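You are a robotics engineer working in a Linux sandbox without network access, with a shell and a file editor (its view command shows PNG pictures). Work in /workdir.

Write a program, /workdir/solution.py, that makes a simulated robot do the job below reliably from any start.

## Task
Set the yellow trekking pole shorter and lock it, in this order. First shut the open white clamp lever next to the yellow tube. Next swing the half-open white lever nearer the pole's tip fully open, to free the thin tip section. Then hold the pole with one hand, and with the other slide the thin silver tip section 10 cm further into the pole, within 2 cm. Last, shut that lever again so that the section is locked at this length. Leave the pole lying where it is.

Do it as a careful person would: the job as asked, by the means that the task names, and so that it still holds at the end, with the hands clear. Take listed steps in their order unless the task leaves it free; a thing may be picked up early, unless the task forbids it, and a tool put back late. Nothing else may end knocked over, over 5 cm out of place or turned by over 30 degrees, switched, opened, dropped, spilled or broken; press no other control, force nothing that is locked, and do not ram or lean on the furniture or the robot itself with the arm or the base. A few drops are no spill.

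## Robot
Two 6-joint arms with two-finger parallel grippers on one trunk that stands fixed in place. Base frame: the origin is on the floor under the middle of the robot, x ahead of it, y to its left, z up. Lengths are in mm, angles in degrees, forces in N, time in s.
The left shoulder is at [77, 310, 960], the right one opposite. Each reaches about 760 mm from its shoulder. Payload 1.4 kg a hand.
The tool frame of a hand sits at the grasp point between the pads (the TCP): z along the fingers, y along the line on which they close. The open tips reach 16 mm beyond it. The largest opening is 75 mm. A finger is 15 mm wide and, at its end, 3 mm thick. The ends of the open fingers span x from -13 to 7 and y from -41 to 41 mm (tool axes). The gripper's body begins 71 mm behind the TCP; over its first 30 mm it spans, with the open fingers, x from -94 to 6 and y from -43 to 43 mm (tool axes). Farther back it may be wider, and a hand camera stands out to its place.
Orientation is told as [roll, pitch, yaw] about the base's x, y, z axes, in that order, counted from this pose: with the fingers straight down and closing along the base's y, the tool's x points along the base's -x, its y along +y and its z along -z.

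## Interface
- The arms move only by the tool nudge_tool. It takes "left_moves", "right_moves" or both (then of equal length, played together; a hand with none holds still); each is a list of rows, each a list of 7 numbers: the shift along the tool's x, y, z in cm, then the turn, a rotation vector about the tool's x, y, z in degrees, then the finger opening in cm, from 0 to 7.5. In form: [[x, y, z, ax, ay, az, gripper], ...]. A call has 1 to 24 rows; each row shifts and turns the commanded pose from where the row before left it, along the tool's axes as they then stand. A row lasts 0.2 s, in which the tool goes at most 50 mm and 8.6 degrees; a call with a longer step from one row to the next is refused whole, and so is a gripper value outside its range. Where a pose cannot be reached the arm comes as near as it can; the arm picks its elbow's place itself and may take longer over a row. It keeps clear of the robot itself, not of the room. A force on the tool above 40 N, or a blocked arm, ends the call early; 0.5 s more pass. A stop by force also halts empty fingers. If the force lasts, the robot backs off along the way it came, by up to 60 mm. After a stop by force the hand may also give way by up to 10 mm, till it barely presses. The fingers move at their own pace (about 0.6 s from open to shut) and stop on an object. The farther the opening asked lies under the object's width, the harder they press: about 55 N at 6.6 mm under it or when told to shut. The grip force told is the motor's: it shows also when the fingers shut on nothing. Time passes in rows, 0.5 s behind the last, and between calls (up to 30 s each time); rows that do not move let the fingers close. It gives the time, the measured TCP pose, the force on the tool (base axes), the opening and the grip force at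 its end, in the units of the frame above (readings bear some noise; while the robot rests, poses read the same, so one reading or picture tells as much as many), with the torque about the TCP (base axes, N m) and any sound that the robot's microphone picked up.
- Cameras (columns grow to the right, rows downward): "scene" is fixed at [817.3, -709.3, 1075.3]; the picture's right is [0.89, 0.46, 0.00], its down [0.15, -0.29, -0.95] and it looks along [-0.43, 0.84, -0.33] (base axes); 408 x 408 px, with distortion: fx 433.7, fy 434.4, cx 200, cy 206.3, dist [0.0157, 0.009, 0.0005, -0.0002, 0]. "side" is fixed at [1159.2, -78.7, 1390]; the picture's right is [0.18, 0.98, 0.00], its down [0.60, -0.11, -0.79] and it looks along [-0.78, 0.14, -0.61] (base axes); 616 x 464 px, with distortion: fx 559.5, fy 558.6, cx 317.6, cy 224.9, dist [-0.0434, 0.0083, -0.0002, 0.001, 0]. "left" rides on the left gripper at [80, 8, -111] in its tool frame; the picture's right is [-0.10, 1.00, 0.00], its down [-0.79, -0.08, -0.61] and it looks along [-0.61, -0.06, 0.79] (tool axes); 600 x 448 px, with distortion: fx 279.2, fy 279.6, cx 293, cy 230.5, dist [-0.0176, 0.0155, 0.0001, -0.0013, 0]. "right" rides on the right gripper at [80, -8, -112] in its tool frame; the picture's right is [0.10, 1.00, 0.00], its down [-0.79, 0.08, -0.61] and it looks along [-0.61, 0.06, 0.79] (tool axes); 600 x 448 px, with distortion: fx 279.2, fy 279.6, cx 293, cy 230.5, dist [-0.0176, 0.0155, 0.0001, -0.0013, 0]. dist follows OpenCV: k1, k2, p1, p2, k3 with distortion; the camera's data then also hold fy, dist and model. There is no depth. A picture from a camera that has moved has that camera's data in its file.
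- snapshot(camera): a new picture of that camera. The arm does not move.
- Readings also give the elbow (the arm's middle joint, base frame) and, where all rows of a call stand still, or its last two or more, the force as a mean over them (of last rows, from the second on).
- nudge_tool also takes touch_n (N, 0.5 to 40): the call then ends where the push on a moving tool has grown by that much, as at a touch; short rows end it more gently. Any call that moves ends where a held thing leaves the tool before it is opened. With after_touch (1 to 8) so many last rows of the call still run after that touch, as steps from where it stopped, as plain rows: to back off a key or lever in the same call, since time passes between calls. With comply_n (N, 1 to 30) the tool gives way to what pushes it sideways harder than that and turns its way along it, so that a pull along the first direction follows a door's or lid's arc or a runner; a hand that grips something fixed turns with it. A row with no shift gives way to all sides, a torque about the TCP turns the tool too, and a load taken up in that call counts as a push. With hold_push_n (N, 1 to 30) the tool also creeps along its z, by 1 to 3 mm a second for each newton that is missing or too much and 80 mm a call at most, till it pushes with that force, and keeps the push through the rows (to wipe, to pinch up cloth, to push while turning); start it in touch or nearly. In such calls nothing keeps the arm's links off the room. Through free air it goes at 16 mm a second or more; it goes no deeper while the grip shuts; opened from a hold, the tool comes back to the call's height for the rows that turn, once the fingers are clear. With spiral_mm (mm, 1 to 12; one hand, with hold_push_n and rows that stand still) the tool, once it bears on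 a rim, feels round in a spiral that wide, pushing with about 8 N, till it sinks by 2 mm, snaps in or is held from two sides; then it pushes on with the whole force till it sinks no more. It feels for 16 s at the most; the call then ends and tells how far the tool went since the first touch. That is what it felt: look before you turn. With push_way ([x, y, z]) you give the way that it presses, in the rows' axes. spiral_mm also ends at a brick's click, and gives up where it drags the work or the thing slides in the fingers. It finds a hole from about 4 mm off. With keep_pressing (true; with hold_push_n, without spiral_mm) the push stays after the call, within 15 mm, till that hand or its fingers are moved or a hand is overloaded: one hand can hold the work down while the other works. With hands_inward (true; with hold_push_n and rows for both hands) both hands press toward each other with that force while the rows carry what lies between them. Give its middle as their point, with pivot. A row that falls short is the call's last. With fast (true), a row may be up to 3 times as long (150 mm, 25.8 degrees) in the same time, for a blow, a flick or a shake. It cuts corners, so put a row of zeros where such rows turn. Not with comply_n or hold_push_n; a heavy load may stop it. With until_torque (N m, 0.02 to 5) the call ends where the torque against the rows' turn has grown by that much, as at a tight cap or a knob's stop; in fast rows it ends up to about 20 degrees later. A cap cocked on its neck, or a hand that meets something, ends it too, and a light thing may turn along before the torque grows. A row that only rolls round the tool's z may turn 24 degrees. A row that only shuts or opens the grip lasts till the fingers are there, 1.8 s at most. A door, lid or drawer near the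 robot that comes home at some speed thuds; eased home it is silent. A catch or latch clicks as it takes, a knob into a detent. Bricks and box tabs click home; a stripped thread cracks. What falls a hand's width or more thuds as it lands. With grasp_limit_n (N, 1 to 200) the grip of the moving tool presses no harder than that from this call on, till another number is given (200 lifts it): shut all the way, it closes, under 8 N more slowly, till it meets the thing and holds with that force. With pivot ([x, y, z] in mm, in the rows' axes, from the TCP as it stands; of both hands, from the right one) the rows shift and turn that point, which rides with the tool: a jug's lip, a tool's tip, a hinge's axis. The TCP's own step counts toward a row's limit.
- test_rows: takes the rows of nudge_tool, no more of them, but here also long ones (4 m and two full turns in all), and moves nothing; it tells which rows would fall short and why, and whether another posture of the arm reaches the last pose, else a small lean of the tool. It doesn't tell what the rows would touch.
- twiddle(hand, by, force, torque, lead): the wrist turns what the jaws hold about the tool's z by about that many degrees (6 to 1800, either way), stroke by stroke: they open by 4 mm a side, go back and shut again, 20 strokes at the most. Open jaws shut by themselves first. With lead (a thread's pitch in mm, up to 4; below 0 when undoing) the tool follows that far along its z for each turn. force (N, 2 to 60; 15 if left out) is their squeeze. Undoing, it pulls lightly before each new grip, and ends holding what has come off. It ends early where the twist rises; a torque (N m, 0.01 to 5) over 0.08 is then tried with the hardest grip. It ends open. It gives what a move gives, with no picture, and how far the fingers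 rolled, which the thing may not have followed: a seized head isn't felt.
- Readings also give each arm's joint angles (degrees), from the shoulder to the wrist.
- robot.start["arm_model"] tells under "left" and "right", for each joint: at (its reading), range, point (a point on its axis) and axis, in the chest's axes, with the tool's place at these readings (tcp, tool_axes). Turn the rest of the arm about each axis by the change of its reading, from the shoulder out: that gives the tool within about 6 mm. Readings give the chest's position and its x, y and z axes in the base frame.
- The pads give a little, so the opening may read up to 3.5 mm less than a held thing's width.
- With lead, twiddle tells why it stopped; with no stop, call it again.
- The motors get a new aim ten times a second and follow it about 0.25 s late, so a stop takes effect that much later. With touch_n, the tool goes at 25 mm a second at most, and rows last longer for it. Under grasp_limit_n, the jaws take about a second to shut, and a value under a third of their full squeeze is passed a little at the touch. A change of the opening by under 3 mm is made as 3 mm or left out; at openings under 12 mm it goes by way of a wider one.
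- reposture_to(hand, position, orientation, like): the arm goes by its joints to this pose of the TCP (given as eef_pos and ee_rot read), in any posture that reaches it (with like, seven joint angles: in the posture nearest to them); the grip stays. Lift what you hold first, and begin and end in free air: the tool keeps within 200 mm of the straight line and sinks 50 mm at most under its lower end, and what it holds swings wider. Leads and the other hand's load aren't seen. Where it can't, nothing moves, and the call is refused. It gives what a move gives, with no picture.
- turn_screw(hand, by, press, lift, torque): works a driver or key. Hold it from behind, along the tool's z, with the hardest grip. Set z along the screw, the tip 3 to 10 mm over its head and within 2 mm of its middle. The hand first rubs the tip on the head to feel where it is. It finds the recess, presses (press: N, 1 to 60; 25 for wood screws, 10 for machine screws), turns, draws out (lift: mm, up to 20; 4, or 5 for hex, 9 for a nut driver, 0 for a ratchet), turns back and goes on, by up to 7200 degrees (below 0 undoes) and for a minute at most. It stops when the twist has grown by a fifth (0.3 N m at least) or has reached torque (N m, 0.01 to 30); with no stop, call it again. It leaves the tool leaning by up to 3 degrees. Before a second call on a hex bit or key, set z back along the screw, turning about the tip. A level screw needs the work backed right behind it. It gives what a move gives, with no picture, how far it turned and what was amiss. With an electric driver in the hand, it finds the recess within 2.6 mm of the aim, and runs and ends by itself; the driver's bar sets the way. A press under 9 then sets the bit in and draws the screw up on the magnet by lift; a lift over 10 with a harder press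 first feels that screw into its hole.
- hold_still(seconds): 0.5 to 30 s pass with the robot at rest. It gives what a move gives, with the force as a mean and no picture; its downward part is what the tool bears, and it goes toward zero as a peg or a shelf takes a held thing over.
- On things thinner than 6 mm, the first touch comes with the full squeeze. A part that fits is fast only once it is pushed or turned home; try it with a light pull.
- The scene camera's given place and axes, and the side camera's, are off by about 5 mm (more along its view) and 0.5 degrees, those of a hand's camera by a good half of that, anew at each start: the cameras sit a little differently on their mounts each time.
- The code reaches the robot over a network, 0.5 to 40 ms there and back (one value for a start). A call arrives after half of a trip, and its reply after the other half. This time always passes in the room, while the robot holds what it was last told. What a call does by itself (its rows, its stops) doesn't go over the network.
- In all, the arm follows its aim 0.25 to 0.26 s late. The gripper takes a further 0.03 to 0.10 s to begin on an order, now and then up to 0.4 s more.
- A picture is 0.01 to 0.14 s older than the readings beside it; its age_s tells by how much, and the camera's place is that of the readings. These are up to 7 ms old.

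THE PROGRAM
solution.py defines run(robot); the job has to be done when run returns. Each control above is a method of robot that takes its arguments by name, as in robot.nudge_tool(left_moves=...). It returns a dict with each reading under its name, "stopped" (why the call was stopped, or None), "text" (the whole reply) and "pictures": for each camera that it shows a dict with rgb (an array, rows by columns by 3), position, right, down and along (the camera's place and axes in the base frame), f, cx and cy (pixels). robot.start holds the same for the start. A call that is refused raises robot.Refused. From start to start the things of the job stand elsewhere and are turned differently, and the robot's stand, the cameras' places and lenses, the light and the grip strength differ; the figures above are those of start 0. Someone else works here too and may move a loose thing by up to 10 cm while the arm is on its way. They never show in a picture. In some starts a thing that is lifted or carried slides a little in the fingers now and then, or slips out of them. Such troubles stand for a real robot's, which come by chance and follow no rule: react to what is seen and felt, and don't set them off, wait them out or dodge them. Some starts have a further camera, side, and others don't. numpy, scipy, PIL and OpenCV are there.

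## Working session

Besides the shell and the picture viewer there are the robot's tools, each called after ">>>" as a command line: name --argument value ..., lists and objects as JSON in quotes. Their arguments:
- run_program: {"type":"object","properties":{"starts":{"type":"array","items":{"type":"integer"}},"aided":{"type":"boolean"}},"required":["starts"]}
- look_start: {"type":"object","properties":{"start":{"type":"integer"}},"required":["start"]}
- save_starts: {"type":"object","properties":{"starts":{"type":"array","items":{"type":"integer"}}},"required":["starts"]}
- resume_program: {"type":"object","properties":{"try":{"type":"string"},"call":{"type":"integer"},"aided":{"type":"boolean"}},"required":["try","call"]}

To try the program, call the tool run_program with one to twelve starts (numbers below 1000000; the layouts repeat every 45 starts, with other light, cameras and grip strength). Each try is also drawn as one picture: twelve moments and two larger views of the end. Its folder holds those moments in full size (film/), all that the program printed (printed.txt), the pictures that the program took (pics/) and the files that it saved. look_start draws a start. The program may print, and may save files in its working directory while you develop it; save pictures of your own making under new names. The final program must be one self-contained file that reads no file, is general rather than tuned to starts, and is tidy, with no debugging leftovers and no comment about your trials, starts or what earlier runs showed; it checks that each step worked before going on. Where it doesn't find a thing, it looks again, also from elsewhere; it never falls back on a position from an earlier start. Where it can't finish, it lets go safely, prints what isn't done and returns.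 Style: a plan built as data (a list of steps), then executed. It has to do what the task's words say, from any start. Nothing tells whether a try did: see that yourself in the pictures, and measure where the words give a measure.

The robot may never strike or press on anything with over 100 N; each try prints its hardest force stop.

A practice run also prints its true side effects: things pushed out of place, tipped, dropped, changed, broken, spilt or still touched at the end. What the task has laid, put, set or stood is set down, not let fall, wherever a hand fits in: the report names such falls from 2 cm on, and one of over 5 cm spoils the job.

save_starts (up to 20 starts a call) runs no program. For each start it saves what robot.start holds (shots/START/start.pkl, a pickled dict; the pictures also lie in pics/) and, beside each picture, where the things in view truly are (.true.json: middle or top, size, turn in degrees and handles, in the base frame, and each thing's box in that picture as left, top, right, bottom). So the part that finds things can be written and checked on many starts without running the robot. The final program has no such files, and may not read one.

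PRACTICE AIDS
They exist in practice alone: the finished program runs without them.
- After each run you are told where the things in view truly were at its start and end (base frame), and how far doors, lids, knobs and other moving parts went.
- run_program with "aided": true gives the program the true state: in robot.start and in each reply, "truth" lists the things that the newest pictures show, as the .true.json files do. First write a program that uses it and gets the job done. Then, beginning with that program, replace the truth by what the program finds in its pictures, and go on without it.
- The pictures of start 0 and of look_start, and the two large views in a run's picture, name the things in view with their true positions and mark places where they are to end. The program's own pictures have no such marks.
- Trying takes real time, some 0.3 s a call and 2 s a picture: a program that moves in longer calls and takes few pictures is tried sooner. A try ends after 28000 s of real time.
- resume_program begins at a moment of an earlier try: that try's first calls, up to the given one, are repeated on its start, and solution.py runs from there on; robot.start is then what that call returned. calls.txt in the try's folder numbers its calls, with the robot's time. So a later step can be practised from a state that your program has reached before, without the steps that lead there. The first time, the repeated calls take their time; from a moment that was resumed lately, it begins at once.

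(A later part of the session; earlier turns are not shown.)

>>> run_program --starts '[222]'

```text
start 222: the program ran to its end; ended at 374 s after 215 calls; force stops 0; side effects: none; picture: runs/040_start222/film.png
truly, at the start (base frame, mm): pole eight upper lever middle [467.0, 283.0, 742.0], turned to 110.0 degrees (shut 0.0, open 110.0); pole eight lower lever middle [477.0, 430.0, 742.0], turned to 60.0 degrees (shut 0.0, open 110.0); number eight trekking pole middle [422.0, 58.0, 729.0], turned 83.0 degrees; pole eight lower section middle [469.0, 469.0, 721.0], slid to 200.0 (shut 0.0, open 330.0); pole eight middle section middle [443.0, 255.0, 722.0], slid to 100.0 (shut 0.0, open 340.0); wrist strap middle [395.0, -150.0, 727.0]; tool drawer middle [362.0, 262.0, 593.0], slid to 0.0 (shut 0.0, open 300.0); wrist strap middle [593.0, 71.0, 715.0]; wrist strap middle [614.0, -12.0, 716.0]; wrist strap middle [587.0, -154.0, 715.0]; wrist strap middle [626.0, -86.0, 716.0]; spares drawer middle [362.0, -275.0, 593.0], slid to 0.0 (shut 0.0, open 300.0); wrist strap middle [681.0, 32.0, 730.0]
truly, at the end (base frame, mm): pole eight upper lever middle [455.0, 283.0, 735.0], turned to -0.0 degrees (shut 0.0, open 110.0); pole eight lower lever middle [474.0, 429.0, 734.0], turned to -0.0 degrees (shut 0.0, open 110.0); number eight trekking pole middle [421.0, 57.0, 729.0], turned 83.0 degrees; pole eight lower section middle [458.0, 370.0, 721.0], slid to 101.2 (shut 0.0, open 330.0); wrist strap middle [593.0, 71.0, 715.0]; wrist strap middle [393.0, -151.0, 726.0]; pole eight middle section middle [444.0, 254.0, 722.0], slid to 100.2 (shut 0.0, open 340.0); pole eight upper thumb nut middle [464.0, 281.0, 712.0], turned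 to 360.0 degrees (shut 0.0, open 540.0); wrist strap middle [614.0, -12.0, 716.0]; wrist strap middle [626.0, -86.0, 716.0]; wrist strap middle [681.0, 32.0, 730.0]; wrist strap middle [587.0, -154.0, 715.0]; wrist strap middle [686.0, -45.0, 730.0]; wrist strap middle [624.0, -245.0, 716.0]; wrist strap middle [750.0, -122.0, 729.0]; wrist strap middle [532.0, -310.0, 724.0]
truly, parts that move: pole eight upper lever turns from 0 (shut) to 110 (open) degrees: 110 at the start, -0 to 110 on the way, -0 at the end; pole eight lower lever turns from 0 (shut) to 110 (open) degrees: 60 at the start, -0 to 110 on the way, -0 at the end; pole eight lower section slides from 0 (shut) to 330 (open) mm: 200 at the start, 101.2 to 200.2 on the way, 101.2 at the end; pole eight middle section slides from 0 (shut) to 340 (open) mm: 100 at the start, 100 to 100.2 on the way, 100.2 at the end; tool drawer slides from 0 (shut) to 300 (open) mm: 0 at the start, 0 to 0 on the way, 0 at the end; spares drawer slides from 0 (shut) to 300 (open) mm: 0 at the start, 0 to 0 on the way, 0 at the end; pole eight upper thumb nut turns from 0 (shut) to 540 (open) degrees: 360 at the start, 360 to 360 on the way, 360 at the end; pole eight lower thumb nut turns from 0 (shut) to 540 (open) degrees: 360 at the start, 360 to 360 on the way, 360 at the end
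The pole is set shorter and locked.
```

View /workdir/runs/039_start215/film.png

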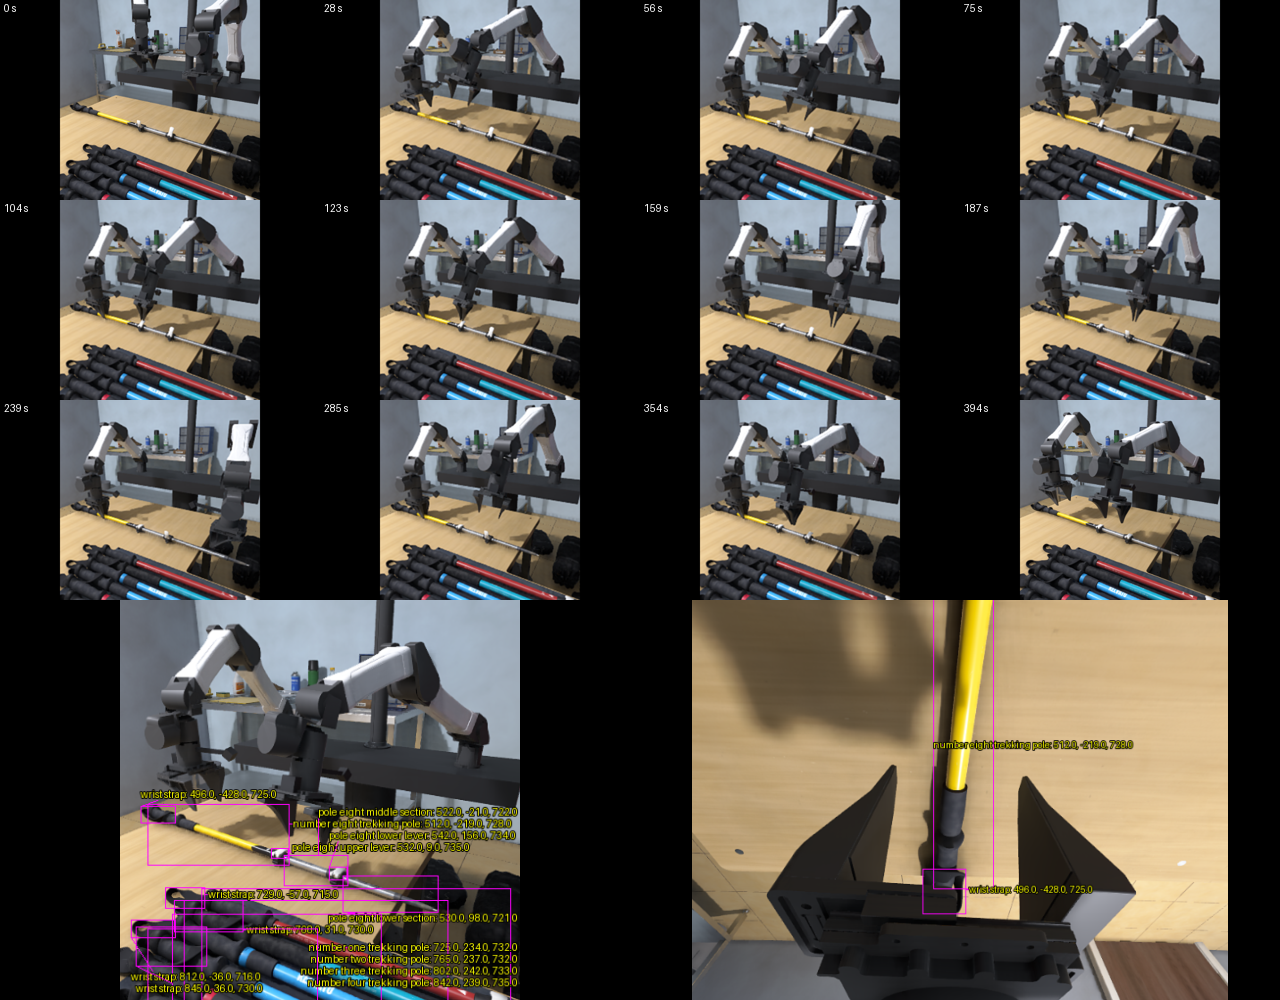

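```bash
cd /workdir && cmp solution.py final_v8.py && cmp solution.py runs/039_start215/solution.py && echo final && cat runs/039_*/printed.txt | sort | uniq -c
```

```text
final
     12 The pole is set shorter and locked.
```

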